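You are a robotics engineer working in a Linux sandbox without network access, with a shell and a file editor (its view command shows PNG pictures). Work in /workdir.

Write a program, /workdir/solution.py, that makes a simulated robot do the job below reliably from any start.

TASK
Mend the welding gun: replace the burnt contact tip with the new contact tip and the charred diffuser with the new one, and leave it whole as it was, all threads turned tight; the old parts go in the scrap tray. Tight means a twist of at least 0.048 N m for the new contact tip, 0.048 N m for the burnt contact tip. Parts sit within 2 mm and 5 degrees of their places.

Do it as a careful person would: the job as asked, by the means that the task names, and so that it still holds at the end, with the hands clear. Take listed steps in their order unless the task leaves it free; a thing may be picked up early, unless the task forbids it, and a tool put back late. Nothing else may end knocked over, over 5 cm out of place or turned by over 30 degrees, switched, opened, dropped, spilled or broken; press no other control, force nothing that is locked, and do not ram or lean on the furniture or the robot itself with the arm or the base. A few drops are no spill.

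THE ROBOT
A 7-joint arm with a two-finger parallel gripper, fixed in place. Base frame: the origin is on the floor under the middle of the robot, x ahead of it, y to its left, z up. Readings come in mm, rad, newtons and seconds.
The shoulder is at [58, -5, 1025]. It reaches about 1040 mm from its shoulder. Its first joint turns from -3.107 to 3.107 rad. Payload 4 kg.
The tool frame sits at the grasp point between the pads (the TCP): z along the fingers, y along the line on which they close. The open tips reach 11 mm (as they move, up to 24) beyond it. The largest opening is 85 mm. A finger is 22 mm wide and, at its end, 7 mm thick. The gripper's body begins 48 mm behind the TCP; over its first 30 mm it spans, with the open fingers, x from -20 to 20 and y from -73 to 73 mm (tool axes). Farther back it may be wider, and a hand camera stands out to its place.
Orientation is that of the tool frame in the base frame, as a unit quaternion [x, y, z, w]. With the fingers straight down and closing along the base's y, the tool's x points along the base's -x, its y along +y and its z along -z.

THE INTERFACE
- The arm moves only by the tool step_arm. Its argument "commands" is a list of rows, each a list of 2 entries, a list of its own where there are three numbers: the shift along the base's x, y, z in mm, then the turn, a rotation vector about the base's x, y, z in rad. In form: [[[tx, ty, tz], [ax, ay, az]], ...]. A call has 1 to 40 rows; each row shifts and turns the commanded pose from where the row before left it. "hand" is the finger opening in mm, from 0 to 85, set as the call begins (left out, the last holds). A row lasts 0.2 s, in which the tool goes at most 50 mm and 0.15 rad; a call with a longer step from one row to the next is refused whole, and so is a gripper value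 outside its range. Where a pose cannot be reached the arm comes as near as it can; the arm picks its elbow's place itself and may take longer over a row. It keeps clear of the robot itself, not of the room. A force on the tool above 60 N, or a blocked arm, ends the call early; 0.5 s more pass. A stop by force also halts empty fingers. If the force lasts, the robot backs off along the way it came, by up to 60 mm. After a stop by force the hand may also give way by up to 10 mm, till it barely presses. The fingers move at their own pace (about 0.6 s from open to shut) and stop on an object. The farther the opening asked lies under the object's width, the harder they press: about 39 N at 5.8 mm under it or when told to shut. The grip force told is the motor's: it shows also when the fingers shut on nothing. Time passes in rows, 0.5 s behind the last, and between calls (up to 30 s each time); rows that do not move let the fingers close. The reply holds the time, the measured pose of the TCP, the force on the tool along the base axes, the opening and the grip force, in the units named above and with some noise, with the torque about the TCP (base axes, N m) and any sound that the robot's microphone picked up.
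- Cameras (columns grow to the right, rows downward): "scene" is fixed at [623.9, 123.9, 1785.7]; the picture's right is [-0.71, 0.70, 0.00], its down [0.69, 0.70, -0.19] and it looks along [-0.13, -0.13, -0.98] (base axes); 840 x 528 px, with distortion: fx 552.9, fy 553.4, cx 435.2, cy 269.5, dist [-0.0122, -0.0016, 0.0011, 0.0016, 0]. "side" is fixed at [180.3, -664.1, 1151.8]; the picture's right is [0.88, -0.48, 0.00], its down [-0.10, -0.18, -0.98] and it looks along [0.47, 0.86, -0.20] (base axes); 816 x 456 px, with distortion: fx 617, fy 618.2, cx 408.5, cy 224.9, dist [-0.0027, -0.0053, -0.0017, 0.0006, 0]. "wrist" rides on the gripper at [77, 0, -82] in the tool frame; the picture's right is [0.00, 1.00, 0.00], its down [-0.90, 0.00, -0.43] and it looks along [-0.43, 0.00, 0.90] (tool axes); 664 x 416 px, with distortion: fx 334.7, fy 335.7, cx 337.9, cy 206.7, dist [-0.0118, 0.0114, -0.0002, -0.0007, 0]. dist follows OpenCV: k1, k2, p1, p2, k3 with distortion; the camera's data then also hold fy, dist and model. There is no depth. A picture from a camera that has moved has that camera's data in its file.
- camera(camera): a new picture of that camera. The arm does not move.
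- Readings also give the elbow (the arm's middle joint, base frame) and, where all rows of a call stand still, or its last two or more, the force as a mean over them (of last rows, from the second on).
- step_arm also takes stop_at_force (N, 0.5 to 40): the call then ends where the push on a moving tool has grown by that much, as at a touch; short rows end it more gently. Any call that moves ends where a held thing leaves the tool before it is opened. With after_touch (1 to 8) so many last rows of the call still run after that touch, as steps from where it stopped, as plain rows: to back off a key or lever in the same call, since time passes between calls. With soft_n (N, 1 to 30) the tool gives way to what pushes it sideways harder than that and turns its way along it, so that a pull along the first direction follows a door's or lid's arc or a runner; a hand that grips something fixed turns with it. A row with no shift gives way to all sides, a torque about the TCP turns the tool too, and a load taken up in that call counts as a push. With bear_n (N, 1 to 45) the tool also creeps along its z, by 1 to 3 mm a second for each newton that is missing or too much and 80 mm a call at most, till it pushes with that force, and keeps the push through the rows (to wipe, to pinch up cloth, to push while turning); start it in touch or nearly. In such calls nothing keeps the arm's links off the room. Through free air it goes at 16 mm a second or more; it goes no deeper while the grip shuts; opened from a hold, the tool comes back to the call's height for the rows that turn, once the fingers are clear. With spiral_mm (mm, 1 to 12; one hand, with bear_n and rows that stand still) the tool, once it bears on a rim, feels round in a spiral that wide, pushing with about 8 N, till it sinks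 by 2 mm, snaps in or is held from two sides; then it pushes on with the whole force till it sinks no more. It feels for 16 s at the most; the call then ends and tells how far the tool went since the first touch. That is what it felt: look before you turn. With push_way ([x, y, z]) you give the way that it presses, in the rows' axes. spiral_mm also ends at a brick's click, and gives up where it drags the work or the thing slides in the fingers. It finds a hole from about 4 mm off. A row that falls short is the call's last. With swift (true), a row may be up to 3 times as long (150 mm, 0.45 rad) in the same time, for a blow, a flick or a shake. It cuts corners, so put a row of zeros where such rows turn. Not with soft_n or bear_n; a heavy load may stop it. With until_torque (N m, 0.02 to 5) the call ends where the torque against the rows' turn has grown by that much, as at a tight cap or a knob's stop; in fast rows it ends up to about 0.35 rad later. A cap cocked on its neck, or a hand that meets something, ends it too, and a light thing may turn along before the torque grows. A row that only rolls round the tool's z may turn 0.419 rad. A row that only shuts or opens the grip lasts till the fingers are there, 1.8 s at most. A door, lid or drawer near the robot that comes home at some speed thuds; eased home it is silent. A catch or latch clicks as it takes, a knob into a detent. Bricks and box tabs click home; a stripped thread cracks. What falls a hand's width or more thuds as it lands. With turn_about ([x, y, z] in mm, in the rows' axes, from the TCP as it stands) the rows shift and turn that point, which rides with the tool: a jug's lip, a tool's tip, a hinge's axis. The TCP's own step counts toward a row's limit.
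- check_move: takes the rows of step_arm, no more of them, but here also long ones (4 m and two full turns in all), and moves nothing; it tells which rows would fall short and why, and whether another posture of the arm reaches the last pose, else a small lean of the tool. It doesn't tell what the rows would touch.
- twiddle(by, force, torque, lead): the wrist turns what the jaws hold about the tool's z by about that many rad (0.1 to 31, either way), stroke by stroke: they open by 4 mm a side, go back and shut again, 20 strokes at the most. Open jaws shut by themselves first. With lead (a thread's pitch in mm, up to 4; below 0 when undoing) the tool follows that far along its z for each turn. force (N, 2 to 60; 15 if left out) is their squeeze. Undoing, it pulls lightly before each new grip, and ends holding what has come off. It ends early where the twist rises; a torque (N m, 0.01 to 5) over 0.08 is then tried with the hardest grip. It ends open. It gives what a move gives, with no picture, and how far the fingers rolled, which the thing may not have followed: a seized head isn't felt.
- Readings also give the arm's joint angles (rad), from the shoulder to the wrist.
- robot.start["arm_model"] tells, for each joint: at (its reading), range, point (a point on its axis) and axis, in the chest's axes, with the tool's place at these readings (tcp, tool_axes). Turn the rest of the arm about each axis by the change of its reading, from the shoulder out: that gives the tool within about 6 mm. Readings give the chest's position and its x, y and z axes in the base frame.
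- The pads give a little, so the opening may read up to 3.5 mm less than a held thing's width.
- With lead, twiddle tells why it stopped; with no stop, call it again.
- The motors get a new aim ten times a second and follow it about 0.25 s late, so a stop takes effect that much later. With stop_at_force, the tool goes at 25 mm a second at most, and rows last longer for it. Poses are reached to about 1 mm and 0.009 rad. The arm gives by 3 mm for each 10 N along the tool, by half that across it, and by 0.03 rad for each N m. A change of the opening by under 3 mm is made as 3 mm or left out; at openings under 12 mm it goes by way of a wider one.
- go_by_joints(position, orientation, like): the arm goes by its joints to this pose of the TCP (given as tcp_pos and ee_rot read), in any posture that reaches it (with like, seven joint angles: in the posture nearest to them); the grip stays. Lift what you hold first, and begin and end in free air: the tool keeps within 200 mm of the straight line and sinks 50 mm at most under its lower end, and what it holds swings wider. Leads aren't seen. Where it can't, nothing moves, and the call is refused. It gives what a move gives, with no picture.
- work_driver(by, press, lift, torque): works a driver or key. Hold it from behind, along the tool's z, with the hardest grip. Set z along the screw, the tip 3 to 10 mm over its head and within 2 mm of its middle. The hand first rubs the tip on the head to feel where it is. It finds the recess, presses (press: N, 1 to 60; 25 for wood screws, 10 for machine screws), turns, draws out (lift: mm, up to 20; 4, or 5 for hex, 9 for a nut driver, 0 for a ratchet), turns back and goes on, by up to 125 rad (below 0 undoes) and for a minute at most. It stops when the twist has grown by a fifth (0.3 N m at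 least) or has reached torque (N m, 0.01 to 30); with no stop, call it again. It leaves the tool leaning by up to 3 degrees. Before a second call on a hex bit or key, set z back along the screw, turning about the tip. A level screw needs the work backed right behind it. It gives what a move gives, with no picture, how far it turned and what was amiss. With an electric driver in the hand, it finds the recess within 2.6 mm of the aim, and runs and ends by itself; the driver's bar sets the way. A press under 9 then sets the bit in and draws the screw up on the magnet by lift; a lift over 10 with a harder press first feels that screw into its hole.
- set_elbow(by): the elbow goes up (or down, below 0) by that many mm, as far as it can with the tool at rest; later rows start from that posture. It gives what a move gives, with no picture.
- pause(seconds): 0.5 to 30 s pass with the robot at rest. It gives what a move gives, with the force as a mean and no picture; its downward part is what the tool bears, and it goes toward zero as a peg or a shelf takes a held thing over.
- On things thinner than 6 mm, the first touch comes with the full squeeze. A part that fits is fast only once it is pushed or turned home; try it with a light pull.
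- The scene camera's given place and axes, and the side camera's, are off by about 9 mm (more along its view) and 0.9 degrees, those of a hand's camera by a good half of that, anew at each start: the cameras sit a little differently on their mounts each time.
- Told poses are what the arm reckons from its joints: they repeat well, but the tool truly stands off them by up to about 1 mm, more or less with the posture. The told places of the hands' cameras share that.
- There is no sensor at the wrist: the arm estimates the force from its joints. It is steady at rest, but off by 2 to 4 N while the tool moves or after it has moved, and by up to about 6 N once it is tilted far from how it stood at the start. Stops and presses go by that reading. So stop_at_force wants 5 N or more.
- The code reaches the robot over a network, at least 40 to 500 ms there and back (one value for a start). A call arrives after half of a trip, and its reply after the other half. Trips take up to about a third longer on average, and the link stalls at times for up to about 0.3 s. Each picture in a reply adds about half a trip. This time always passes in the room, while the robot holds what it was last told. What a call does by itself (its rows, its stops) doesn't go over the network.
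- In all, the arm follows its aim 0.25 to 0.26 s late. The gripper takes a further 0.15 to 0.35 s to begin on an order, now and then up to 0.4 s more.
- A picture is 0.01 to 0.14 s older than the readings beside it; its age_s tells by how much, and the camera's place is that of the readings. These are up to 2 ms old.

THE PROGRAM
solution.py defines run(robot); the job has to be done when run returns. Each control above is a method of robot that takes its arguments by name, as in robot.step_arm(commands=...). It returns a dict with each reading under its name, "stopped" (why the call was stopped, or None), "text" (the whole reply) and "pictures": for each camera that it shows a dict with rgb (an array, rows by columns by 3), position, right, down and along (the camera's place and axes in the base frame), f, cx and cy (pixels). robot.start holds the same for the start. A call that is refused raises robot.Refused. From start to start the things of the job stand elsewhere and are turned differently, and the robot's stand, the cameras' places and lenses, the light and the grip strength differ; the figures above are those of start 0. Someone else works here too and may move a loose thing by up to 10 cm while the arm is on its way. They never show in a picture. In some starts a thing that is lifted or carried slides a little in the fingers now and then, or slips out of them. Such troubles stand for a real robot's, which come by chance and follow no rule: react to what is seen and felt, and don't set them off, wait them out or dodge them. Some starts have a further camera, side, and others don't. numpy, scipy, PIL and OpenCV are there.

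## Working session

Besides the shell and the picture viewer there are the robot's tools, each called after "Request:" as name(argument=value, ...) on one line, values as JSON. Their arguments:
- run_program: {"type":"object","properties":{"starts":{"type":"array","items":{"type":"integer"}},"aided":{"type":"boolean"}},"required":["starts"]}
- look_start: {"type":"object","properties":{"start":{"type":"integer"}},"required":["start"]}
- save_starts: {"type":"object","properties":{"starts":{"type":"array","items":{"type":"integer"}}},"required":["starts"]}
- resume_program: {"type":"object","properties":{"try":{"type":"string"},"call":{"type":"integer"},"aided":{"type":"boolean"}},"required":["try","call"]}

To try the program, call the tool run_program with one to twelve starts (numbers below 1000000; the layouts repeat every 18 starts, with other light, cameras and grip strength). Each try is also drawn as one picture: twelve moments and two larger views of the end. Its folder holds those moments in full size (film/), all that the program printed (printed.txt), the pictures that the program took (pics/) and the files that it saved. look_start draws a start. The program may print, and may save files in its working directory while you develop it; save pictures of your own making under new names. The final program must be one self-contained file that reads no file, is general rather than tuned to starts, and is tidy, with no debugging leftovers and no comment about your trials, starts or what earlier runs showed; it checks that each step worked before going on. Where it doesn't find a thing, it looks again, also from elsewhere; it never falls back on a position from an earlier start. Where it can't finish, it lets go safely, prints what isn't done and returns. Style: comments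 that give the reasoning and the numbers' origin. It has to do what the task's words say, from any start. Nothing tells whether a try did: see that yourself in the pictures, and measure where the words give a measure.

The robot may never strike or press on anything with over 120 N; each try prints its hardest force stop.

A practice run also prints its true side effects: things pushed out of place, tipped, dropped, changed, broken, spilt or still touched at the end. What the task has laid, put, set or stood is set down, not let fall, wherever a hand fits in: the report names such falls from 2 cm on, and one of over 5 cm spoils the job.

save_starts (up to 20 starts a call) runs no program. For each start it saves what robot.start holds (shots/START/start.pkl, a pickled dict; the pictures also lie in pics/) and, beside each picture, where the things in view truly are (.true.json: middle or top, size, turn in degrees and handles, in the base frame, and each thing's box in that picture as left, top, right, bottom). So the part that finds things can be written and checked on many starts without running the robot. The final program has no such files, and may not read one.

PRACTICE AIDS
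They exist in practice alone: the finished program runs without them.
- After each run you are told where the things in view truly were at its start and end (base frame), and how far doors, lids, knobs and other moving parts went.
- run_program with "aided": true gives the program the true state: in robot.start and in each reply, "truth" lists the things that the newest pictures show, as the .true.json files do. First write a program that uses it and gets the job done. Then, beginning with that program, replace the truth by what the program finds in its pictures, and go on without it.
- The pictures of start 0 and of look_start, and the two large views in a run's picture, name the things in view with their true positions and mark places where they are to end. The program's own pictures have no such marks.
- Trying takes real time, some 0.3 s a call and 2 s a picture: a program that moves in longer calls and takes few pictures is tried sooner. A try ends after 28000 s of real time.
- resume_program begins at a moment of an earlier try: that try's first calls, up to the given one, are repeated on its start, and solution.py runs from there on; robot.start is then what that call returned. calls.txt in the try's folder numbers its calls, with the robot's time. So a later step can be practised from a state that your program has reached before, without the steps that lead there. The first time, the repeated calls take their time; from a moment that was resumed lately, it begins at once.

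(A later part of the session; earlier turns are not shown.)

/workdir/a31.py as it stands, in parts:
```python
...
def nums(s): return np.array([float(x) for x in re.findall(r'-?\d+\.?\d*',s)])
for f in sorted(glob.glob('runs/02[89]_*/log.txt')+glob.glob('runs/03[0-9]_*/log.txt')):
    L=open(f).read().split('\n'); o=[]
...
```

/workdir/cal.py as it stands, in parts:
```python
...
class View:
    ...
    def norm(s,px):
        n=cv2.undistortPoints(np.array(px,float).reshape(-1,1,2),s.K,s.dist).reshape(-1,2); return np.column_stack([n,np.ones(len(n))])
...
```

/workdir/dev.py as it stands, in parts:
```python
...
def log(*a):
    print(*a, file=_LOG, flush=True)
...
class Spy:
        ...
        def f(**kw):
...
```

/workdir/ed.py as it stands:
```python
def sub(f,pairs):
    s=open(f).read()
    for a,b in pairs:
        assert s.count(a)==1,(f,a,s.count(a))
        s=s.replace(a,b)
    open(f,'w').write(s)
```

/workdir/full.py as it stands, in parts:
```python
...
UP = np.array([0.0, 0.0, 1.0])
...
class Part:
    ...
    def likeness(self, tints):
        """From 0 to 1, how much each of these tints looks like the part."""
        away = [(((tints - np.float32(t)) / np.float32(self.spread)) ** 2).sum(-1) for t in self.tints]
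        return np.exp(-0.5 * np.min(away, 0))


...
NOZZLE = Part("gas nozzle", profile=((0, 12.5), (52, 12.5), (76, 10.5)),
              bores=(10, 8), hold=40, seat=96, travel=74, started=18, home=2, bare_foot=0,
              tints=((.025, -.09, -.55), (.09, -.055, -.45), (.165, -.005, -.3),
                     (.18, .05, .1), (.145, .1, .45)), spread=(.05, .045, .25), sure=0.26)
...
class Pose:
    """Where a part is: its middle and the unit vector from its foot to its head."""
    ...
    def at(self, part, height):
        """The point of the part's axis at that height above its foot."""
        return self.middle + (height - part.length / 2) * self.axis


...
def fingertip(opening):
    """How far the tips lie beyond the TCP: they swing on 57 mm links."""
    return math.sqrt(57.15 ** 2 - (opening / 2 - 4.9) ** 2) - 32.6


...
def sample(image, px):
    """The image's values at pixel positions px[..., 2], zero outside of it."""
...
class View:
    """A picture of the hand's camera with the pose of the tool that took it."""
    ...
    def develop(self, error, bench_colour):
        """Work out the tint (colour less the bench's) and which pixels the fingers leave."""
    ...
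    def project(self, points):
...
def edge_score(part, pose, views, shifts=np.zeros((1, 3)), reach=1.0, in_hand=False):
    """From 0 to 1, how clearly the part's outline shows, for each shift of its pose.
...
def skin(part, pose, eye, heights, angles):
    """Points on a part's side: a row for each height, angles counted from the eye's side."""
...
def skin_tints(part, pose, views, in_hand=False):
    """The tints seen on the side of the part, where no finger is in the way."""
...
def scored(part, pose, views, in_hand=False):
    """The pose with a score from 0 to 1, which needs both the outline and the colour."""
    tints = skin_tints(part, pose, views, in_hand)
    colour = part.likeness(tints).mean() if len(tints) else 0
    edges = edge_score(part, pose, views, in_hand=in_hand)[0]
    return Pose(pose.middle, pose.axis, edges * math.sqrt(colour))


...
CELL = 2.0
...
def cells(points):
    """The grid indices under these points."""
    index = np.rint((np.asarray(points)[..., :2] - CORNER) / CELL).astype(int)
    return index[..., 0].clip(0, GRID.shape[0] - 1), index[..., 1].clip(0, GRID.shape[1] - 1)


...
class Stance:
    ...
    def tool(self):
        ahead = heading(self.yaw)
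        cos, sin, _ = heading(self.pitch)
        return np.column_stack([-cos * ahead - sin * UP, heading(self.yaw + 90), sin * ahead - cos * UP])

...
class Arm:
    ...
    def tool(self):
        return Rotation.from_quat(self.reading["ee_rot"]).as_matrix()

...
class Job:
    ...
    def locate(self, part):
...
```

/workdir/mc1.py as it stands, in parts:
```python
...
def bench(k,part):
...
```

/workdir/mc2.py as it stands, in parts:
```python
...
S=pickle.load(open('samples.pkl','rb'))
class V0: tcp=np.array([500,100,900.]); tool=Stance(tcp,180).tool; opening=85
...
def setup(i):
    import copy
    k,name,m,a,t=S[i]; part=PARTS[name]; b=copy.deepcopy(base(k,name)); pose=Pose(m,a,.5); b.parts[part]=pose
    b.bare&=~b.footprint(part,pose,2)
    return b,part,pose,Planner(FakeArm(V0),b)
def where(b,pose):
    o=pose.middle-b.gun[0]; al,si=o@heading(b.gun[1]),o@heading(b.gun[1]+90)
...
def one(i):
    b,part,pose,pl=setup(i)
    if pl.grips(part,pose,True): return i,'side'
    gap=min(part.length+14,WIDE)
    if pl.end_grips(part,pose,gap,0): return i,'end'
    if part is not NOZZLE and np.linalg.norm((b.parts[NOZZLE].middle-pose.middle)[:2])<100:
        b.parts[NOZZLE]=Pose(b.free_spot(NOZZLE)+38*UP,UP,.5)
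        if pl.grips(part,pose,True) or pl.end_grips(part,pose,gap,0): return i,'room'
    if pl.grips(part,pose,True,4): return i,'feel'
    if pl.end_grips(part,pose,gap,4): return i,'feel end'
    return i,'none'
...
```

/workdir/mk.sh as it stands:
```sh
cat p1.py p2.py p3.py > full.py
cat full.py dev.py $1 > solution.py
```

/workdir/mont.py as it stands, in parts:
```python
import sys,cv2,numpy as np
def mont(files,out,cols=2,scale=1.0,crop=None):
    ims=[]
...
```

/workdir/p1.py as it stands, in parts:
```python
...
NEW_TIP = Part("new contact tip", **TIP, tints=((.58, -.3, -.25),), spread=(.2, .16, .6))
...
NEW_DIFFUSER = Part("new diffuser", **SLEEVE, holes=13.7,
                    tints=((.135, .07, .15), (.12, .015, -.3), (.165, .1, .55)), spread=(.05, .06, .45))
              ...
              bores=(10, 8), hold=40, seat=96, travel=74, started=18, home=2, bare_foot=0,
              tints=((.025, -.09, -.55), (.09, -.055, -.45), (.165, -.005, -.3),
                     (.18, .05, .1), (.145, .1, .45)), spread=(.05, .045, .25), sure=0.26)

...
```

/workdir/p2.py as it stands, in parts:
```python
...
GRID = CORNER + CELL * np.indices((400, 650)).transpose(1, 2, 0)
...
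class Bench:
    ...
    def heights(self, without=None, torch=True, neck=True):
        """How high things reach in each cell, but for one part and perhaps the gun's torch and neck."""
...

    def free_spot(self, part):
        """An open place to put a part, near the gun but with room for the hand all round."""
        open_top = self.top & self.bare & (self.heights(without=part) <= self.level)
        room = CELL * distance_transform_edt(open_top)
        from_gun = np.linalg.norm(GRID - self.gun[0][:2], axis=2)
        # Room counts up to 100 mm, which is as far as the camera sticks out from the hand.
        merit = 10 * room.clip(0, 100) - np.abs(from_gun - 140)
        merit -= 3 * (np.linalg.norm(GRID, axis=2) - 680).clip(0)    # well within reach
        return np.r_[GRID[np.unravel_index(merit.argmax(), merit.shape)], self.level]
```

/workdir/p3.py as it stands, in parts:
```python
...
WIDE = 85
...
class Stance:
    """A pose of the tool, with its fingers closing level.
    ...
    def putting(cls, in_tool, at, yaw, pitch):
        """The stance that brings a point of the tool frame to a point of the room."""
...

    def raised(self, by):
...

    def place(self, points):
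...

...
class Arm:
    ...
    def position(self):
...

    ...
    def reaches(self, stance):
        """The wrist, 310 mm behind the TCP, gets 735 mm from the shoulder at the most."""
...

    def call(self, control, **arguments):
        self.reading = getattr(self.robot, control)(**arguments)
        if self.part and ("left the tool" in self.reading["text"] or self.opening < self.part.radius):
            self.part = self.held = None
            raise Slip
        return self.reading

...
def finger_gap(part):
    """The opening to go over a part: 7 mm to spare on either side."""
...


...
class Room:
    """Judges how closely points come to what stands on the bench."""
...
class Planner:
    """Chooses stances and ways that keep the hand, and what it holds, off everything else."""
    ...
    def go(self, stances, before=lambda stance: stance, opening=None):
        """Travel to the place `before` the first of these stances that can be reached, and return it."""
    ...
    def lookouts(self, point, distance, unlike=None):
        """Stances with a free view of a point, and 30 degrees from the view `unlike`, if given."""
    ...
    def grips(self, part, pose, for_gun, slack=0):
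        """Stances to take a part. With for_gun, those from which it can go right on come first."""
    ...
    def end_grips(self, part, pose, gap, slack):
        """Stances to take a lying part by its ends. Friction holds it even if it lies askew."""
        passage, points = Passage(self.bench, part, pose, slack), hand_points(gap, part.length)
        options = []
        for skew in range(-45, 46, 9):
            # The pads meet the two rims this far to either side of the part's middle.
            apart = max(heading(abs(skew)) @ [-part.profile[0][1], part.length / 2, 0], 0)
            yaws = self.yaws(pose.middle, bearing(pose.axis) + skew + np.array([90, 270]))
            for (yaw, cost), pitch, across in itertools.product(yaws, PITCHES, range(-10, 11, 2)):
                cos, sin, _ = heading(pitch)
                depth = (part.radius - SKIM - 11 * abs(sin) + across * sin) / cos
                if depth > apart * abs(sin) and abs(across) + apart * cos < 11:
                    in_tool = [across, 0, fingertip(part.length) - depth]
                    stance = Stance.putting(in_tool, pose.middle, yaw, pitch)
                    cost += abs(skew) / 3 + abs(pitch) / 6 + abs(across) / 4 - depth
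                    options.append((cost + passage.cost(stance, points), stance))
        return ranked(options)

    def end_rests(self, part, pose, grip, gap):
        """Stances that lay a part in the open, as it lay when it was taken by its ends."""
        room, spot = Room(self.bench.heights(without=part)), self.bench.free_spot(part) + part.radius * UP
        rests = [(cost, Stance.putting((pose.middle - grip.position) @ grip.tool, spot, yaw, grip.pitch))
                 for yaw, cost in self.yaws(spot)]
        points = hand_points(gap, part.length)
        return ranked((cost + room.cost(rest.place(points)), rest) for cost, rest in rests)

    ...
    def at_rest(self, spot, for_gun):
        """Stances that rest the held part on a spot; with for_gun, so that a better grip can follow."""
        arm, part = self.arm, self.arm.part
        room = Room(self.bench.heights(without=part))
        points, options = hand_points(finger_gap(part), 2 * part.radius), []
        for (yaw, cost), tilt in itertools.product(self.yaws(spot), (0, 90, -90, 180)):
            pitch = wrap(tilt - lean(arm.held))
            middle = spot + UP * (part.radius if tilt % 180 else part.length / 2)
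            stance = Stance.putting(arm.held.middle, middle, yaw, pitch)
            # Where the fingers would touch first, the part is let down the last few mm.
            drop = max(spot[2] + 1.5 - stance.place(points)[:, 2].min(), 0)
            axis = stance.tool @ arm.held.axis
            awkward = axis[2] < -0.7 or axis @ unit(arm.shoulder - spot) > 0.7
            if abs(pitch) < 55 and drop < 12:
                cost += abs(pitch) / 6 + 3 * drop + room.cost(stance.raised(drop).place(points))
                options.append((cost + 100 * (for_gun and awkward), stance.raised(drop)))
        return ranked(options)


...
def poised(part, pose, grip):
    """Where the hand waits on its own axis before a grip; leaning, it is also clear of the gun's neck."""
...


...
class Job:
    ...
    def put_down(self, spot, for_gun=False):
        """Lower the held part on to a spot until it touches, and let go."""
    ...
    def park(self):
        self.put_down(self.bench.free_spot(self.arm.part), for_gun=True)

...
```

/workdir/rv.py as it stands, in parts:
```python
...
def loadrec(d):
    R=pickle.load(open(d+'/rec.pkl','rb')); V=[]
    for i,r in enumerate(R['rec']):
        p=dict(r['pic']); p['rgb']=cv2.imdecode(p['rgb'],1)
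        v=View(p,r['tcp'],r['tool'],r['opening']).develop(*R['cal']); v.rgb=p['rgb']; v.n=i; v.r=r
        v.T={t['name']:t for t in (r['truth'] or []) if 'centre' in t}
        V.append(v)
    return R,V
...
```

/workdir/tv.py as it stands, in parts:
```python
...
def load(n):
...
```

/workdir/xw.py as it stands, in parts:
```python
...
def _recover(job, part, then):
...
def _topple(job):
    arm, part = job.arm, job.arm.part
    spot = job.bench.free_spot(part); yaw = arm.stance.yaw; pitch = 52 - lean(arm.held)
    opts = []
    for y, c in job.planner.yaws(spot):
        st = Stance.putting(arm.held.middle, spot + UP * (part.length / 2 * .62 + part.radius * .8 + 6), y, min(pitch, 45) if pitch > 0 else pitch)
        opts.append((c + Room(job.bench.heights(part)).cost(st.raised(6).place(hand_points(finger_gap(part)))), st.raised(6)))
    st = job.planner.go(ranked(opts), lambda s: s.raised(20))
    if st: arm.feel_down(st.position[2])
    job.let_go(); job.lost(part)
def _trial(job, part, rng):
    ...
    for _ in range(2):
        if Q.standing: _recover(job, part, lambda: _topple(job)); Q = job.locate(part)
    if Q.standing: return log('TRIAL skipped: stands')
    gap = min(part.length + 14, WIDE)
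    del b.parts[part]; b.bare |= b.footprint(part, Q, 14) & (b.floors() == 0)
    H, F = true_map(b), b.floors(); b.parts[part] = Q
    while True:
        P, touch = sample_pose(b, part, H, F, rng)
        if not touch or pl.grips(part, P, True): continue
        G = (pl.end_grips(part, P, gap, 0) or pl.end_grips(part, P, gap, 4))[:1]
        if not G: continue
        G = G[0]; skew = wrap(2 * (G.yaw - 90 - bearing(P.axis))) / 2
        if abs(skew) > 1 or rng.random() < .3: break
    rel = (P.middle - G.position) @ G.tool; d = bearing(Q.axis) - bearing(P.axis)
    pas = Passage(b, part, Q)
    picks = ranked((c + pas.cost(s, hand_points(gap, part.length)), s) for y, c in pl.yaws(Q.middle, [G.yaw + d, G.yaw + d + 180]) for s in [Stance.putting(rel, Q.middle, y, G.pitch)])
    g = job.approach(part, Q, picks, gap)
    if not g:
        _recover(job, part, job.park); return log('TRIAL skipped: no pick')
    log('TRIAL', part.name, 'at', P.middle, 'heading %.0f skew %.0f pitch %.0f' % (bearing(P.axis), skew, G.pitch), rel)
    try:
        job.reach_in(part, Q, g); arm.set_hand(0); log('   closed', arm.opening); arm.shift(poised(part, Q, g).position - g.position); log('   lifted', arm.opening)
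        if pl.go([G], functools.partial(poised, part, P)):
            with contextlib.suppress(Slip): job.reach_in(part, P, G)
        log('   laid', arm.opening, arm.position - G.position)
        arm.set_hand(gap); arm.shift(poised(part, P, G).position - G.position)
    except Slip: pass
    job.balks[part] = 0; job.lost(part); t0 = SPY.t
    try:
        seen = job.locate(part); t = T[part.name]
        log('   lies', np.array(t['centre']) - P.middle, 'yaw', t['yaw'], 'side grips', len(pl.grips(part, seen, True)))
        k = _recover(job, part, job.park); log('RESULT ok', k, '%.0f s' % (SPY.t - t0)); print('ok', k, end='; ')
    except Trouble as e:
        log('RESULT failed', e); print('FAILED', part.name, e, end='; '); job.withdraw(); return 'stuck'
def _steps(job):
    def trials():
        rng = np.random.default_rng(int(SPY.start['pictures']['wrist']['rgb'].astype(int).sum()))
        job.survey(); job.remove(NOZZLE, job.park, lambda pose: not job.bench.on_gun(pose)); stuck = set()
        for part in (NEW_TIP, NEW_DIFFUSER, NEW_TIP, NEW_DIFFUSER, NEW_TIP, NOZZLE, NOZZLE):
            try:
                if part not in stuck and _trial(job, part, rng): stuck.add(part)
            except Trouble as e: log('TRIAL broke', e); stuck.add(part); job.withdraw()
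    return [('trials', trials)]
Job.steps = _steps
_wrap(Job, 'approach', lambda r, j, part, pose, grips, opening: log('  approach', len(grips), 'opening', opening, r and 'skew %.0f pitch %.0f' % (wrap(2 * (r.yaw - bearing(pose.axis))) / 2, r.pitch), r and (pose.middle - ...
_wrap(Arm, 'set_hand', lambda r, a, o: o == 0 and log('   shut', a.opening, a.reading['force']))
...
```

```bash
cd /workdir && grep -h -A1 "left the tool" runs/02[6-9]*/log.txt runs/03[0-2]*/log.txt | grep -v "left the tool" | grep -v "^--" | cut -c1-20 | awk '{print $1}' | sort | uniq -c
cat > e12.py <<'E'
from ed import sub
sub('p2.py',[
('''    def free_spot(self, part):
        """An open place to put a part, near the gun but with room for the hand all round."""
''','''    def free_spot(self, part, near):
        """The nearest place to put a part that has room for the hand all round."""
'''),
('''        from_gun = np.linalg.norm(GRID - self.gun[0][:2], axis=2)
''',''),
("merit = 10 * room.clip(0, 100) - np.abs(from_gun - 140)","merit = 10 * room.clip(0, 100) - np.linalg.norm(GRID - near[:2], axis=2)"),
])
sub('p3.py',[
('''        if self.part and ("left the tool" in self.reading["text"] or self.opening < self.part.radius):
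''','''        if "left the tool" in self.reading["text"] or (self.part and self.opening < self.part.radius):
'''),
('''        room, spot = Room(self.bench.heights(without=part)), self.bench.free_spot(part) + part.radius * UP
''','''        room = Room(self.bench.heights(without=part))
        spot = self.bench.free_spot(part, pose.middle) + part.radius * UP
'''),
("self.put_down(self.bench.free_spot(self.arm.part), for_gun=True)","self.put_down(self.bench.free_spot(self.arm.part, self.arm.position), for_gun=True)"),
])
sub('mc1.py',[("b.free_spot(NOZZLE)","b.free_spot(NOZZLE,b.gun[0])")])
sub('xw.py',[("job.bench.free_spot(part)","job.bench.free_spot(part, arm.position)")])
E
python e12.py; sh mk.sh xw.py
cat > mc4.py <<'E'
from mc2 import *
class GoArm(FakeArm):
    def can_follow(s,way): return all(map(s.reaches,way))
    def follow(s,way): s.at=way[-1]; s.top=max(w.position[2] for w in way)
    def set_hand(s,o): s.reading['gripper_width']=o
    stance=property(lambda s:s.at); position=property(lambda s:s.at.position)
def one(i):
    b,part,pose,_=setup(i); arm=GoArm(V0); arm.at=Stance(np.array([500,100,950.]),180); pl=Planner(arm,b)
    class Eye: pass
    last=None; n=0
    for _ in range(2):
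        st=pl.go(pl.lookouts(pose.middle,60,unlike=last),opening=WIDE)
        if st: last=Eye(); last.eye=st.place(View.LENS_AT); n+=1
    if n<2: return i,'look%d'%n
    gap=min(part.length+14,WIDE); po=functools.partial(poised,part,pose); had=False
    for slack in (0,4):
        g=pl.grips(part,pose,True,slack); had|=bool(g)
        if pl.go(g,po,finger_gap(part)): return i,'side%d'%slack
        g=pl.end_grips(part,pose,gap,slack); had|=bool(g)
        if s:=pl.go(g,po,gap):
            return i,'end%d'%slack+('' if pl.go(pl.end_rests(part,pose,s,gap),lambda s:s.raised(20)) else ' no rest')
        if part is not NOZZLE and np.linalg.norm((b.parts[NOZZLE].middle-pose.middle)[:2])<95:
            b.parts[NOZZLE]=Pose(b.free_spot(NOZZLE,b.parts[NOZZLE].middle)+38*UP,UP,.5)
            if pl.go(pl.grips(part,pose,True),po,finger_gap(part)) or pl.go(pl.end_grips(part,pose,gap,0),po,gap): return i,'room'
    return i,'no route' if had else 'none'
if __name__=='__main__':
    ids=range(len(S)) if len(sys.argv)<2 else [i for i,r in pickle.load(open(sys.argv[1],'rb')) if r!='side0']
    with Pool(2) as P: R=P.map(one,ids,8)
    pickle.dump(R,open('mc_last.pkl','wb'))
    print(sorted(collections.Counter(r for i,r in R).items()))
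    for i,r in R:
        if r[:2] in ('no','lo') or 'rest' in r: b,part,pose,_=setup(i); print(i,r,S[i][0],part.name,pose.middle.round(),where(b,pose))
E
export OMP_NUM_THREADS=1 OPENBLAS_NUM_THREADS=1; time timeout 570 python mc4.py; cp mc_last.pkl mc_go.pkl
```

```text
     14 LOST
[('end0', 126), ('end0 no rest', 1), ('end4', 4), ('look0', 1), ('look1', 2), ('no route', 9), ('none', 5), ('room', 1), ('side0', 604), ('side4', 3)]
26 none 0 new contact tip [673. 127. 753.] along 27 side 6 z 14 ang -44 noz 176 tray 111
59 none 1 new contact tip [643. 172. 754.] along 23 side -13 z 14 ang 46 noz 168 tray 120
75 end0 no rest 1 new diffuser [680. 165. 750.] along 16 side -50 z 10 ang 21 noz 198 tray 133
199 look1 4 new diffuser [764. 237. 750.] along 39 side -83 z 10 ang 81 noz 238 tray 212
201 none 4 new diffuser [682. 227. 758.] along 26 side -0 z 18 ang 68 noz 175 tray 193
202 no route 4 new diffuser [732. 272. 750.] along 74 side -50 z 10 ang -69 noz 241 tray 168
226 no route 5 new contact tip [673. 208. 747.] along 9 side -43 z 6 ang -2 noz 186 tray 159
305 look0 7 gas nozzle [320. 101. 753.] along 51 side 210 z 12 ang -57 tray 91
321 no route 7 new contact tip [ 833. -152.  746.] along -202 side -304 z 6 ang -19 noz 484 tray 459
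371 no route 8 new diffuser [608. 495. 749.] along 246 side -27 z 10 ang -5 noz 447 tray 130
397 no route 9 new contact tip [679.  69. 747.] along 20 side -48 z 6 ang 28 noz 187 tray 193
413 look1 9 new diffuser [905. 332. 750.] along 287 side -270 z 10 ang 31 noz 466 tray 344
425 no route 10 gas nozzle [767. 140. 753.] along -9 side -86 z 12 ang -45 tray 229
435 none 10 new contact tip [826. -55. 746.] along -202 side -149 z 6 ang -14 noz 347 tray 432
447 none 10 new contact tip [710. 195. 754.] along 45 side -28 z 14 ang -83 noz 170 tray 158
520 no route 12 new contact tip [750. 254. 746.] along 106 side -68 z 6 ang -30 noz 231 tray 154
527 no route 12 new contact tip [724. 261. 746.] along 112 side -42 z 6 ang 4 noz 211 tray 129
733 no route 17 new contact tip [728. 162. 745.] along 13 side -46 z 6 ang 22 noz 229 tray 133
real	6m16.122s
user	7m27.757s
sys	4m55.492s
```

```bash
cd /workdir && cat > a35.py <<'E'
from mc4 import *
for i in (226,397,520,527,733,202,425,371):
    b,part,pose,_=setup(i); arm=GoArm(V0); arm.at=Stance(np.array([500,100,950.]),180); pl=Planner(arm,b)
    class Eye: pass
    last=None
    for _ in range(2):
        st=pl.go(pl.lookouts(pose.middle,60,unlike=last),opening=WIDE)
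        if st: last=Eye(); last.eye=st.place(View.LENS_AT)
    gap=min(part.length+14,WIDE); print(i,'from',arm.at.position.round(),round(arm.at.yaw),arm.at.pitch)
    def cf(way):
        d=[np.linalg.norm(s.position-310*s.tool[:,2]-arm.shoulder) for s in way]; k=int(np.argmax(d))
        print('     worst %.0f at %d/%d'%(d[k],k,len(d)),way[k].position.round(),round(way[k].yaw),round(way[k].pitch),'goal %.0f'%d[-1],round(way[-1].yaw),way[-1].pitch); return False
    arm.can_follow=cf
    for slack in (0,4):
        for name,g,o in (('side',pl.grips(part,pose,True,slack),finger_gap(part)),('end',pl.end_grips(part,pose,gap,slack),gap)):
            print('  ',name,slack,len(g)); pl.go(g[:2],functools.partial(poised,part,pose),o)
E
python a35.py
```

```text
226 from [696. 168. 847.] 300 -25.0
   side 0 0
   end 0 11
     worst 737 at 25/30 [693. 207. 845.] 177 12 goal 720 177 12
     worst 763 at 32/41 [693. 207. 956.] 177 12 goal 720 177 12
     worst 794 at 26/30 [700. 207. 809.] 177 24 goal 774 177 24
     worst 800 at 36/41 [700. 207. 857.] 177 24 goal 774 177 24
   side 4 0
   end 4 15
     worst 737 at 25/30 [693. 207. 845.] 177 12 goal 720 177 12
     worst 763 at 32/41 [693. 207. 956.] 177 12 goal 720 177 12
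     worst 794 at 26/30 [700. 207. 809.] 177 24 goal 774 177 24
     worst 800 at 36/41 [700. 207. 857.] 177 24 goal 774 177 24
397 from [702.  29. 846.] 120 25.0
   side 0 0
   end 0 8
     worst 782 at 11/17 [706.  70. 835.] 185 24 goal 758 198 24
     worst 784 at 29/34 [707.  79. 857.] 198 24 goal 758 198 24
     worst 736 at 6/16 [700.  49. 827.] 152 19 goal 701 189 12
     worst 743 at 3/32 [702.  29. 955.] 120 25 goal 701 189 12
   side 4 4
     worst 745 at 3/14 [702.  29. 961.] 120 25 goal 686 117 24
     worst 744 at 3/25 [702.  29. 958.] 120 25 goal 686 117 24
     worst 746 at 3/14 [702.  29. 964.] 120 25 goal 659 117 12
     worst 744 at 3/25 [702.  29. 958.] 120 25 goal 659 117 12
   end 4 11
     worst 782 at 11/17 [706.  70. 835.] 185 24 goal 758 198 24
     worst 784 at 29/34 [707.  79. 857.] 198 24 goal 758 198 24
     worst 736 at 6/16 [700.  49. 827.] 152 19 goal 701 189 12
     worst 743 at 3/32 [702.  29. 955.] 120 25 goal 701 189 12
520 from [705. 178. 936.] 60 25.0
   side 0 0
   end 0 49
     worst 764 at 13/23 [745. 237. 911.] 139 5 goal 741 158 0
     worst 765 at 32/39 [755. 252. 910.] 158 0 goal 741 158 0
     worst 766 at 14/23 [746. 239. 903.] 147 5 goal 742 167 0
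     worst 765 at 33/40 [755. 253. 910.] 167 0 goal 742 167 0
   side 4 0
   end 4 58
     worst 763 at 13/22 [744. 238. 911.] 139 5 goal 740 158 0
     worst 763 at 32/39 [753. 253. 910.] 158 0 goal 740 158 0
     worst 794 at 15/20 [760. 248. 837.] 149 12 goal 781 149 12
     worst 808 at 31/38 [760. 248. 912.] 149 12 goal 781 149 12
527 from [700. 301. 845.] 300 25.0
   side 0 0
   end 0 16
     worst 926 at 18/22 [766. 264. 825.] 183 35 goal 895 183 35
     worst 928 at 39/44 [766. 264. 846.] 183 35 goal 895 183 35
     worst 819 at 14/25 [731. 272. 855.] 214 16 goal 785 174 12
     worst 813 at 38/45 [746. 259. 907.] 174 12 goal 785 174 12
   side 4 0
   end 4 24
     worst 779 at 10/24 [716. 281. 855.] 242 12 goal 722 183 0
     worst 747 at 35/42 [732. 262. 910.] 183 0 goal 722 183 0
     worst 733 at 11/16 [732. 262. 850.] 363 0 goal 722 363 0
     worst 747 at 28/35 [732. 262. 910.] 363 0 goal 722 363 0
733 from [728.  94. 890.] 90 25.0
   side 0 0
   end 0 12
     worst 903 at 15/19 [768. 163. 810.] 182 35 goal 871 182 35
     worst 905 at 33/38 [768. 163. 846.] 182 35 goal 871 182 35
     worst 782 at 14/20 [747. 156. 817.] 178 14 goal 767 191 12
     worst 796 at 32/39 [750. 166. 905.] 191 12 goal 767 191 12
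   side 4 0
   end 4 14
     worst 782 at 14/20 [747. 156. 817.] 178 14 goal 767 191 12
     worst 796 at 32/39 [750. 166. 905.] 191 12 goal 767 191 12
     worst 846 at 16/20 [757. 167. 807.] 191 24 goal 825 191 24
     worst 851 at 34/39 [757. 167. 855.] 191 24 goal 825 191 24
202 from [674. 306. 895.] 330 25.0
   side 0 0
   end 0 1
     worst 853 at 10/16 [760. 259. 896.] 334 -24 goal 823 334 -24
     worst 863 at 22/30 [760. 259. 945.] 334 -24 goal 823 334 -24
   side 4 0
   end 4 6
     worst 807 at 8/15 [751. 263. 908.] 334 -12 goal 780 334 -12
     worst 817 at 22/30 [751. 263. 947.] 334 -12 goal 780 334 -12
     worst 851 at 11/17 [758. 260. 896.] 334 -24 goal 822 334 -24
     worst 861 at 22/30 [758. 260. 945.] 334 -24 goal 822 334 -24
425 from [723. 217. 943.] 300 25.0
   side 0 0
   end 0 2
     worst 777 at 10/14 [769. 138. 841.] 323 -12 goal 760 323 -12
     worst 778 at 22/27 [769. 138. 848.] 323 -12 goal 760 323 -12
     worst 785 at 11/15 [772. 138. 841.] 332 -12 goal 767 332 -12
     worst 786 at 22/27 [772. 138. 848.] 332 -12 goal 767 332 -12
   side 4 2
     worst 813 at 14/46 [735. 186. 943.] 210 16 goal 711 44 0
     worst 750 at 51/60 [757. 130. 959.] 44 0 goal 711 44 0
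     worst 769 at 8/21 [743. 166. 958.] 256 10 goal 711 224 0
     worst 750 at 25/34 [757. 130. 959.] 224 0 goal 711 224 0
   end 4 4
     worst 778 at 10/14 [771. 137. 841.] 323 -12 goal 761 323 -12
     worst 779 at 22/27 [771. 137. 848.] 323 -12 goal 761 323 -12
     worst 787 at 11/15 [773. 137. 841.] 332 -12 goal 768 332 -12
     worst 788 at 22/27 [773. 137. 848.] 332 -12 goal 768 332 -12
371 from [568. 518. 849.] 330 25.0
   side 0 0
   end 0 38
     worst 796 at 11/25 [594. 508. 843.] 263 12 goal 749 202 0
     worst 758 at 36/41 [617. 499. 841.] 202 0 goal 749 202 0
     worst 839 at 15/26 [610. 504. 840.] 233 16 goal 803 184 12
     worst 818 at 38/43 [631. 497. 842.] 184 12 goal 803 184 12
   side 4 0
   end 4 49
     worst 796 at 11/25 [594. 508. 843.] 263 12 goal 749 202 0
     worst 758 at 36/41 [617. 499. 841.] 202 0 goal 749 202 0
     worst 839 at 15/26 [610. 504. 840.] 233 16 goal 803 184 12
     worst 818 at 38/43 [631. 497. 842.] 184 12 goal 803 184 12
```

```bash
cd /workdir && cat > e13.py <<'E'
from ed import sub
sub('p3.py',[
('''                if depth > apart * abs(sin) and abs(across) + apart * cos < 11:
                    in_tool = [across, 0, fingertip(part.length) - depth]
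                    stance = Stance.putting(in_tool, pose.middle, yaw, pitch)
''','''                in_tool = [across, 0, fingertip(part.length) - depth]
                stance = Stance.putting(in_tool, pose.middle, yaw, pitch)
                on_pads = depth > apart * abs(sin) and abs(across) + apart * cos < 11
                if on_pads and self.arm.reaches(poised(part, pose, stance)):
'''),
])
E
python e13.py; sh mk.sh xw.py; python - <<'E'
import pickle
R=pickle.load(open('mc_go.pkl','rb')); pickle.dump([(i,r) for i,r in R if r not in('side0','end0')],open('mc_hard.pkl','wb'))
E
export OMP_NUM_THREADS=1 OPENBLAS_NUM_THREADS=1; time timeout 570 python mc4.py mc_hard.pkl; sed -n '/^TRIAL gas nozzle at \[761/,/LOOK_OVER/p' runs/034_start133/log.txt | cut -c1-220
```

```text
[('end0', 1), ('end0 no rest', 1), ('end4', 5), ('look0', 1), ('look1', 2), ('no route', 4), ('none', 8), ('room', 1), ('side4', 3)]
26 none 0 new contact tip [673. 127. 753.] along 27 side 6 z 14 ang -44 noz 176 tray 111
59 none 1 new contact tip [643. 172. 754.] along 23 side -13 z 14 ang 46 noz 168 tray 120
75 end0 no rest 1 new diffuser [680. 165. 750.] along 16 side -50 z 10 ang 21 noz 198 tray 133
199 look1 4 new diffuser [764. 237. 750.] along 39 side -83 z 10 ang 81 noz 238 tray 212
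201 none 4 new diffuser [682. 227. 758.] along 26 side -0 z 18 ang 68 noz 175 tray 193
202 none 4 new diffuser [732. 272. 750.] along 74 side -50 z 10 ang -69 noz 241 tray 168
226 no route 5 new contact tip [673. 208. 747.] along 9 side -43 z 6 ang -2 noz 186 tray 159
305 look0 7 gas nozzle [320. 101. 753.] along 51 side 210 z 12 ang -57 tray 91
321 none 7 new contact tip [ 833. -152.  746.] along -202 side -304 z 6 ang -19 noz 484 tray 459
397 no route 9 new contact tip [679.  69. 747.] along 20 side -48 z 6 ang 28 noz 187 tray 193
413 look1 9 new diffuser [905. 332. 750.] along 287 side -270 z 10 ang 31 noz 466 tray 344
425 no route 10 gas nozzle [767. 140. 753.] along -9 side -86 z 12 ang -45 tray 229
435 none 10 new contact tip [826. -55. 746.] along -202 side -149 z 6 ang -14 noz 347 tray 432
447 none 10 new contact tip [710. 195. 754.] along 45 side -28 z 14 ang -83 noz 170 tray 158
527 no route 12 new contact tip [724. 261. 746.] along 112 side -42 z 6 ang 4 noz 211 tray 129
733 none 17 new contact tip [728. 162. 745.] along 13 side -46 z 6 ang 22 noz 229 tray 133
TRIAL gas nozzle at [761.6 -92.8 752.9] heading 100 skew -0 pitch 0 [-10.  -0.   2.]
   shut 76.0 [2.2, 0.1, -0.7]
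   closed 76.0
   lifted 76.0
   laid 76.0 [-0.1  0.3  0.2]
LOST #589 1114s gas nozzle
   #591 1118s pause {'seconds': 2} [751.6, -94.5, 807.4] F [1.0, 1.5, -1.7] w 39.7 
   search gas nozzle [88, 89] [([761.0, -92.0, 753.0], 'L-80', (0.29)), ([783.0, -88.0, 778.0], 'S-1', (0.17)), ([772.0, -117.0, 778.0], 'S1', (0.13))] 
  inspect gas nozzle -> (array([760.8, -92.1, 752.9]), '0.29', ' err [-0.2  0.9 -0.1] tilt 90')
   lies [-0.6 -0.2  0.1] yaw 100.0 side grips 0
   search gas nozzle [90, 91] [([760.0, -93.0, 753.0], 'L-84', (0.23)), ([765.0, -67.0, 778.0], 'S1', (0.17)), ([767.0, -107.0, 778.0], 'S1', (0.13))] 
  inspect gas nozzle -> None
LOOK_OVER #604 1140s
real	0m27.950s
user	0m28.997s
sys	0m17.247s
```

```bash
cd /workdir && cat > a36.py <<'E'
from rv import *
import sys
ims=[]
for d in sorted(glob.glob('runs/034_*')):
    R,V=loadrec(d)
    for e in R['log']:
        if e[0]=='search' and e[1]=='gas nozzle' and e[3] is not None and e[7]:
            vs=[V[n] for n in e[2]]; t=vs[-1].T.get('gas nozzle'); m,a,s=e[7][0]
            good=t is not None and np.linalg.norm(m-t['centre'])<5
            p=Pose(m,a); ti=skin_tints(NOZZLE,p,vs)
            print(d[-3:],e[2],m.round(),'good' if good else 'FALSE','L' if not p.standing else 'S','%.2f edge %.2f colour %.2f'%(s,edge_score(NOZZLE,p,vs)[0],NOZZLE.likeness(ti).mean()),np.percentile(ti,[25,50,75],axis=0).T.round(2).tolist())
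            if good and s<.3:
                for v in vs:
                    c=v.project(m).astype(int); ims.append(cv2.getRectSubPix(v.rgb[...,::-1].copy(),(260,200),(float(c[0]),float(c[1]))))
mont(ims,'v/f.png',4,1.2)
E
python a36.py
```

```text
133 [10, 11] [396.  10. 778.] good S 0.41 edge 0.46 colour 0.80 [[0.02, 0.03, 0.04], [-0.09, -0.08, -0.08], [-0.46, -0.42, -0.39]]
133 [71, 72] [396.  10. 778.] good S 0.41 edge 0.46 colour 0.82 [[0.02, 0.03, 0.04], [-0.09, -0.08, -0.07], [-0.47, -0.42, -0.4]]
133 [73, 74] [396.   9. 778.] good S 0.42 edge 0.45 colour 0.88 [[0.01, 0.02, 0.04], [-0.1, -0.09, -0.09], [-0.54, -0.48, -0.45]]
133 [76, 77] [ 670. -115.  753.] good L 0.30 edge 0.41 colour 0.52 [[0.2, 0.21, 0.22], [0.01, 0.04, 0.06], [-0.32, -0.1, 0.28]]
133 [78, 79] [583.  82. 753.] good L 0.32 edge 0.45 colour 0.50 [[0.19, 0.2, 0.22], [0.03, 0.05, 0.06], [-0.34, -0.03, 0.49]]
133 [80, 81] [581.  82. 753.] good L 0.27 edge 0.42 colour 0.41 [[0.19, 0.2, 0.22], [0.02, 0.05, 0.07], [-0.31, 0.07, 0.48]]
133 [82, 83] [659. -44. 753.] good L 0.29 edge 0.40 colour 0.53 [[0.19, 0.21, 0.22], [-0.0, 0.01, 0.05], [-0.31, -0.08, 0.12]]
133 [86, 87] [ 426. -222.  753.] good L 0.30 edge 0.43 colour 0.50 [[0.19, 0.2, 0.21], [-0.0, 0.04, 0.07], [-0.34, 0.01, 0.52]]
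133 [88, 89] [761. -92. 753.] good L 0.29 edge 0.40 colour 0.53 [[0.2, 0.21, 0.22], [0.0, 0.03, 0.05], [-0.27, 0.0, 0.21]]
133 [90, 91] [760. -93. 753.] good L 0.23 edge 0.36 colour 0.41 [[0.18, 0.2, 0.22], [-0.04, 0.02, 0.06], [-0.57, -0.2, 0.27]]
133 [98, 99] [761. -93. 753.] good L 0.26 edge 0.39 colour 0.46 [[0.18, 0.21, 0.22], [-0.03, 0.03, 0.06], [-0.45, -0.13, 0.23]]
133 [100, 101] [396.  11. 753.] good L 0.28 edge 0.40 colour 0.48 [[0.18, 0.2, 0.22], [0.0, 0.04, 0.07], [-0.2, 0.03, 0.65]]
134 [10, 11] [484.  68. 778.] good S 0.38 edge 0.43 colour 0.78 [[0.01, 0.02, 0.03], [-0.11, -0.1, -0.09], [-0.64, -0.51, -0.44]]
134 [64, 65] [484.  68. 778.] good S 0.36 edge 0.40 colour 0.81 [[0.01, 0.03, 0.04], [-0.11, -0.09, -0.08], [-0.54, -0.49, -0.44]]
134 [66, 67] [484.  68. 778.] good S 0.36 edge 0.40 colour 0.81 [[0.01, 0.03, 0.04], [-0.1, -0.09, -0.08], [-0.52, -0.49, -0.46]]
134 [69, 70] [582. -85. 752.] good L 0.29 edge 0.34 colour 0.74 [[0.18, 0.19, 0.19], [0.01, 0.04, 0.06], [-0.17, 0.04, 0.38]]
134 [71, 72] [ 585. -107.  752.] good L 0.28 edge 0.32 colour 0.75 [[0.14, 0.18, 0.18], [-0.01, 0.04, 0.07], [-0.31, 0.26, 0.49]]
134 [73, 74] [ 583. -106.  752.] good L 0.30 edge 0.36 colour 0.69 [[0.14, 0.18, 0.19], [-0.01, 0.03, 0.06], [-0.43, 0.07, 0.47]]
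134 [77, 78] [429.  67. 752.] good L 0.30 edge 0.36 colour 0.72 [[0.14, 0.18, 0.2], [-0.01, 0.02, 0.05], [-0.13, -0.03, 0.32]]
134 [79, 80] [431.  64. 752.] good L 0.30 edge 0.34 colour 0.75 [[0.14, 0.18, 0.19], [-0.0, 0.04, 0.06], [-0.08, 0.19, 0.42]]
134 [81, 82] [430.  65. 752.] good L 0.31 edge 0.36 colour 0.71 [[0.18, 0.19, 0.2], [-0.0, 0.03, 0.05], [-0.12, 0.05, 0.28]]
135 [9, 10] [654.  96. 760.] FALSE L 0.09 edge 0.35 colour 0.06 [[0.12, 0.14, 0.37], [0.1, 0.16, 0.18], [-0.87, -0.25, 0.06]]
135 [17, 18] [661. 365. 752.] FALSE L 0.10 edge 0.23 colour 0.19 [[0.06, 0.17, 0.18], [0.03, 0.06, 0.08], [-0.63, -0.32, -0.25]]
135 [19, 20] [805. 462. 777.] FALSE S 0.13 edge 0.29 colour 0.22 [[0.17, 0.18, 0.19], [0.04, 0.06, 0.07], [-0.75, -0.33, -0.17]]
135 [21] [842. 403. 752.] FALSE L 0.16 edge 0.32 colour 0.27 [[0.15, 0.18, 0.18], [0.06, 0.07, 0.07], [-0.78, -0.57, -0.17]]
135 [22, 23] [819. 110. 777.] FALSE S 0.10 edge 0.16 colour 0.41 [[0.1, 0.15, 0.16], [0.05, 0.08, 0.09], [-0.29, -0.13, 0.21]]
135 [31, 32] [ 748. -145.  752.] FALSE L 0.27 edge 0.32 colour 0.75 [[0.16, 0.16, 0.16], [0.05, 0.08, 0.08], [-0.02, 0.29, 0.35]]
135 [82, 83] [ 757. -177.  752.] FALSE L 0.13 edge 0.15 colour 0.66 [[0.16, 0.16, 0.17], [0.08, 0.08, 0.08], [0.23, 0.34, 0.39]]
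135 [90, 91] [662. 367. 752.] FALSE L 0.09 edge 0.24 colour 0.16 [[0.06, 0.17, 0.18], [0.04, 0.06, 0.08], [-0.68, -0.45, -0.28]]
135 [92, 93] [ 767. -180.  752.] FALSE L 0.18 edge 0.20 colour 0.77 [[0.16, 0.16, 0.17], [0.08, 0.08, 0.09], [0.26, 0.38, 0.43]]
135 [94, 95] [840. 386. 752.] FALSE L 0.18 edge 0.38 colour 0.22 [[0.16, 0.18, 0.18], [0.06, 0.07, 0.08], [-0.92, -0.61, -0.22]]
135 [96, 97] [845. 383. 777.] FALSE S 0.13 edge 0.30 colour 0.18 [[0.17, 0.18, 0.19], [0.06, 0.07, 0.08], [-1.09, -0.52, -0.34]]
135 [105, 106] [823. 129. 777.] FALSE S 0.11 edge 0.16 colour 0.44 [[0.0, 0.15, 0.16], [0.01, 0.07, 0.08], [-0.36, -0.07, 0.2]]
135 [107, 108] [837. 388. 752.] FALSE L 0.18 edge 0.36 colour 0.26 [[0.14, 0.17, 0.18], [0.06, 0.07, 0.08], [-0.94, -0.59, -0.13]]
135 [109, 110] [809. 441. 752.] FALSE L 0.15 edge 0.33 colour 0.21 [[0.17, 0.18, 0.19], [0.06, 0.07, 0.09], [-1.02, -0.6, -0.29]]
136 [10, 11] [543. 186. 779.] good S 0.42 edge 0.47 colour 0.79 [[0.02, 0.03, 0.04], [-0.1, -0.09, -0.08], [-0.68, -0.51, -0.39]]
136 [63, 64] [543. 186. 779.] good S 0.42 edge 0.47 colour 0.83 [[0.02, 0.02, 0.04], [-0.1, -0.09, -0.08], [-0.67, -0.54, -0.44]]
136 [65, 66] [543. 186. 779.] good S 0.41 edge 0.44 colour 0.86 [[0.02, 0.03, 0.04], [-0.09, -0.09, -0.08], [-0.62, -0.52, -0.45]]
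136 [68, 69] [580.  81. 753.] good L 0.31 edge 0.41 colour 0.58 [[0.18, 0.2, 0.22], [-0.0, 0.04, 0.06], [-0.38, -0.12, 0.27]]
136 [71, 72] [537. 211. 753.] good L 0.35 edge 0.44 colour 0.66 [[0.18, 0.2, 0.22], [0.0, 0.04, 0.06], [-0.47, -0.22, 0.21]]
```

```bash
cd /workdir && cat > a37.py <<'E'
from rv import *
import sys
rows=[]
for d in sorted(glob.glob('runs/02[2-9]_*')+glob.glob('runs/03[0-4]_*')):
    if not os.path.exists(d+'/rec.pkl'): continue
    R=pickle.load(open(d+'/rec.pkl','rb'))
    def view(n):
        r=R['rec'][n]; p=dict(r['pic']); p['rgb']=cv2.imdecode(p['rgb'],1)
        v=View(p,r['tcp'],r['tool'],r['opening']).develop(*R['cal']); v.T={t['name']:t for t in (r['truth'] or []) if 'centre' in t}; return v
    k=0
    for e in R['log']:
        if e[0]=='search' and e[1]=='gas nozzle' and e[3] is not None and e[7]:
            m,a,s=e[7][0]
            if abs(a[2])>.7 and s>.33:
                k+=1
                if k>1: continue
            vs=[view(n) for n in e[2]]; t=vs[-1].T.get('gas nozzle') or vs[0].T.get('gas nozzle')
            for m,a,s in e[7][:3]:
                dist=np.linalg.norm(m-t['centre']) if t else 999
                good=dist<5 and (abs(a[2])>.7)==(t['tilt']<45 or t['tilt']>135)
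                if not good and (dist<60 or s<.1): continue
                p=Pose(m,a); G=[]
                for v in vs:
                    px=v.project(skin(NOZZLE,p,v.eye,np.linspace(.15,.85,8)*76,np.arange(-60,61,10))); G.append((sample(v.tint,px),sample(v.clear,px)))
                rows.append(dict(run=d[5:],views=e[2],m=m,good=good,standing=p.standing,s=s,edge=edge_score(NOZZLE,p,vs)[0],ti=skin_tints(NOZZLE,p,vs),G=G))
pickle.dump(rows,open('noz.pkl','wb')); print(len(rows))
E
time python a37.py; cat > a38.py <<'E'
from rv import *
import dataclasses
rows=pickle.load(open('noz.pkl','rb'))
L=np.concatenate([r['ti'] for r in rows if r['good'] and not r['standing']])
for lo,hi in ((-2,-.6),(-.6,-.3),(-.3,0),(0,.3),(.3,.6),(.6,.9),(.9,3)):
    k=(L[:,2]>lo)&(L[:,2]<=hi); print(lo,hi,'%.2f'%k.mean(),np.percentile(L[k,:2],[15,50,85],axis=0).T.round(3).tolist())
def sheen(r):
    out=[]
    for g,c in r['G']:
        if c.min()<.99: continue
        l=g[...,2]; prof=np.median(l,0); out.append(prof.std()-np.abs(l-prof).mean())
    return np.mean(out or [0])
for good,st in ((1,0),(0,0),(1,1),(0,1)):
    q=[r for r in rows if r['good']==good and r['standing']==st]
    print(good,st,len(q),'edge',np.percentile([r['edge'] for r in q],[0,10,50,90,100]),'score',np.percentile([r['edge']*NOZZLE.likeness(r['ti']).mean()**.5 for r in q],[0,10,50,90,100]),'sheen',np.percentile([sheen(r) for r in q],[0,10,50,90,100]))
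E
python a38.py
```

```text
252
-2 -0.6 0.05 [[0.052, 0.137, 0.224], [-0.121, -0.046, -0.001]]
-0.6 -0.3 0.24 [[0.112, 0.192, 0.228], [-0.058, -0.014, 0.021]]
-0.3 0 0.24 [[0.177, 0.201, 0.222], [-0.0, 0.029, 0.053]]
0 0.3 0.23 [[0.176, 0.196, 0.213], [0.028, 0.052, 0.069]]
0.3 0.6 0.20 [[0.14, 0.172, 0.198], [0.062, 0.083, 0.11]]
0.6 0.9 0.05 [[0.14, 0.159, 0.187], [0.08, 0.106, 0.11]]
real	0m6.506s
user	0m5.437s
sys	0m0.986s
Traceback (most recent call last):
  File "/workdir/a38.py", line 6, in <module>
    k=(L[:,2]>lo)&(L[:,2]<=hi); print(lo,hi,'%.2f'%k.mean(),np.percentile(L[k,:2],[15,50,85],axis=0).T.round(3).tolist())
                                                            ~~~~~~~~~~~~~^^^^^^^^^^^^^^^^^^^^^^^^^^^
IndexError: index -1 is out of bounds for axis 0 with size 0
```

```bash
cd /workdir && sed -i 's/,(.9,3)):/,):/' a38.py && cat >> a38.py <<'E'
N2=dataclasses.replace(NOZZLE,tints=((.025,-.09,-.55),(.09,-.055,-.45),(.2,-.005,-.35),(.2,.045,.05),(.17,.085,.5)))
for good,st in ((1,0),(0,0),(1,1),(0,1)):
    q=[r for r in rows if r['good']==good and r['standing']==st]
    print(good,st,'new score',np.percentile([r['edge']*N2.likeness(r['ti']).mean()**.5 for r in q],[0,10,50,90,100]))
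for r in rows:
    s=r['edge']*N2.likeness(r['ti']).mean()**.5
    if (not r['good'] and s>.18) or (r['good'] and s<.3): print(r['run'],r['views'],r['m'].round(),r['good'],r['standing'],'%.2f sheen %.2f'%(s,sheen(r)))
E
python a38.py | tail -n +7
```

```text
1 0 50 edge [0.32 0.36 0.4  0.45 0.49] score [0.23 0.28 0.32 0.36 0.39] sheen [0.   0.18 0.28 0.35 0.45]
0 0 85 edge [0.15 0.21 0.29 0.35 0.38] score [0.1  0.12 0.15 0.18 0.28] sheen [-0.49 -0.26  0.    0.11  0.37]
1 1 79 edge [0.18 0.43 0.46 0.49 0.51] score [0.16 0.38 0.41 0.44 0.47] sheen [0.02 0.03 0.04 0.06 0.07]
0 1 38 edge [0.16 0.18 0.25 0.3  0.35] score [0.1  0.11 0.14 0.17 0.19] sheen [-0.2  -0.16  0.    0.17  0.31]
1 0 new score [0.27 0.3  0.33 0.38 0.43]
0 0 new score [0.09 0.1  0.13 0.17 0.27]
1 1 new score [0.16 0.38 0.41 0.44 0.47]
0 1 new score [0.08 0.1  0.13 0.17 0.21]
025_start38 [11, 12] [419.  68. 752.] True False 0.30 sheen 0.19
026_start38 [11, 12] [416.  -8. 752.] True False 0.28 sheen 0.11
027_start43 [10, 11] [444. -57. 778.] True True 0.16 sheen 0.07
028_start25 [10, 11] [279.  78. 754.] False False 0.23 sheen 0.00
028_start25 [10, 11] [394.  13. 780.] True True 0.25 sheen 0.05
029_start30 [10, 11] [605.  37. 778.] True True 0.16 sheen 0.06
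034_start133 [76, 77] [781. -73. 753.] False False 0.27 sheen 0.00
034_start133 [76, 77] [779. -88. 778.] False True 0.21 sheen -0.05
034_start133 [90, 91] [760. -93. 753.] True False 0.28 sheen 0.32
034_start134 [71, 72] [ 585. -107.  752.] True False 0.27 sheen 0.29
034_start134 [79, 80] [431.  64. 752.] True False 0.29 sheen 0.22
034_start135 [31, 32] [ 748. -145.  752.] False False 0.27 sheen -0.03
034_start135 [92, 93] [ 767. -180.  752.] False False 0.18 sheen -0.05
034_start135 [94, 95] [840. 386. 752.] False False 0.18 sheen 0.00
034_start135 [107, 108] [837. 388. 752.] False False 0.18 sheen 0.25
```

```bash
cd /workdir && cat > a39.py <<'E'
from rv import *
import dataclasses
N2=dataclasses.replace(NOZZLE,tints=((.025,-.09,-.55),(.09,-.055,-.45),(.2,-.005,-.35),(.2,.045,.05),(.17,.085,.5)))
out={'gun':[],'hand':[],'last':[]}
for d in sorted(glob.glob('runs/02[89]_*')+glob.glob('runs/03[0-4]_*')):
    if not os.path.exists(d+'/rec.pkl'): continue
    R=pickle.load(open(d+'/rec.pkl','rb'))
    def view(n):
        r=R['rec'][n]; p=dict(r['pic']); p['rgb']=cv2.imdecode(p['rgb'],1)
        return View(p,r['tcp'],r['tool'],r['opening']).develop(*R['cal'])
    for e in R['log']:
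        if e[1]!='gas nozzle': continue
        if e[0]=='refine' and (e[4]==3 or e[6][0][2]>850):
            vs=[view(n) for n in e[2]]; p=Pose(*e[6][:2]); out['gun' if p.middle[2]>850 else 'last'].append([scored(N,p,vs).score for N in (NOZZLE,N2)])
        if e[0]=='hand':
            v=view(e[2]); p=Pose(v.tcp+v.tool@e[4][0],v.tool@e[4][1]); out['hand'].append([scored(N,p,[v],True).score for N in (NOZZLE,N2)])
for k,v in out.items(): print(k,len(v),np.percentile(v,[0,2,10,50,100],axis=0).T)
E
python a39.py
```

```text
gun 148 [[0.16 0.34 0.37 0.44 0.54]
 [0.14 0.34 0.37 0.43 0.54]]
hand 102 [[0.21 0.24 0.29 0.41 0.51]
 [0.25 0.26 0.31 0.41 0.51]]
last 57 [[0.27 0.28 0.33 0.42 0.51]
 [0.31 0.32 0.34 0.42 0.51]]
```

```bash
cd /workdir && cat > e14.py <<'E'
from ed import sub
sub('p1.py',[
('''(.165, -.005, -.3),
                     (.18, .05, .1), (.145, .1, .45)), spread=(.05, .045, .25), sure=0.26)''','''(.2, -.005, -.35),
                     (.2, .045, .05), (.17, .085, .5)), spread=(.05, .045, .25), sure=0.25)'''),
])
sub('xw.py',[
('''stuck = set()
''','''stuck = set()
        b = job.bench; Q = job.locate(NEW_TIP)
        side = np.cross(Q.axis, UP); spots = [np.r_[Q.middle[:2], b.level] + k * side for k in (-42, 42)]
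        room = CELL * distance_transform_edt(b.heights(NEW_TIP) <= b.level); spot = max(spots, key=lambda s: room[cells(s)])
        _recover(job, NOZZLE, lambda: job.put_down(spot)); job.locate(NOZZLE)
        eg = Planner.end_grips; Planner.end_grips = lambda *a: []
        log('TRIAL blocked by nozzle'); print('room', _recover(job, NEW_TIP, job.park), end='; '); Planner.end_grips = eg
'''),
("(NEW_TIP, NEW_DIFFUSER, NEW_TIP, NEW_DIFFUSER, NEW_TIP, NOZZLE, NOZZLE)","(NEW_TIP, NEW_DIFFUSER, NEW_TIP, NEW_TIP, NOZZLE, NOZZLE)"),
("        if not touch or pl.grips(part, P, True): continue\n","        if not touch or (pl.grips(part, P, True) and (part is not NOZZLE or rng.random() < .7)): continue\n"),
("    except Slip: pass\n","    except Slip: log('   slipped in setup')\n"),
])
E
python e14.py; sh mk.sh xw.py; python -c "import solution"; rm -f log.txt
```

```text
(no output)
```

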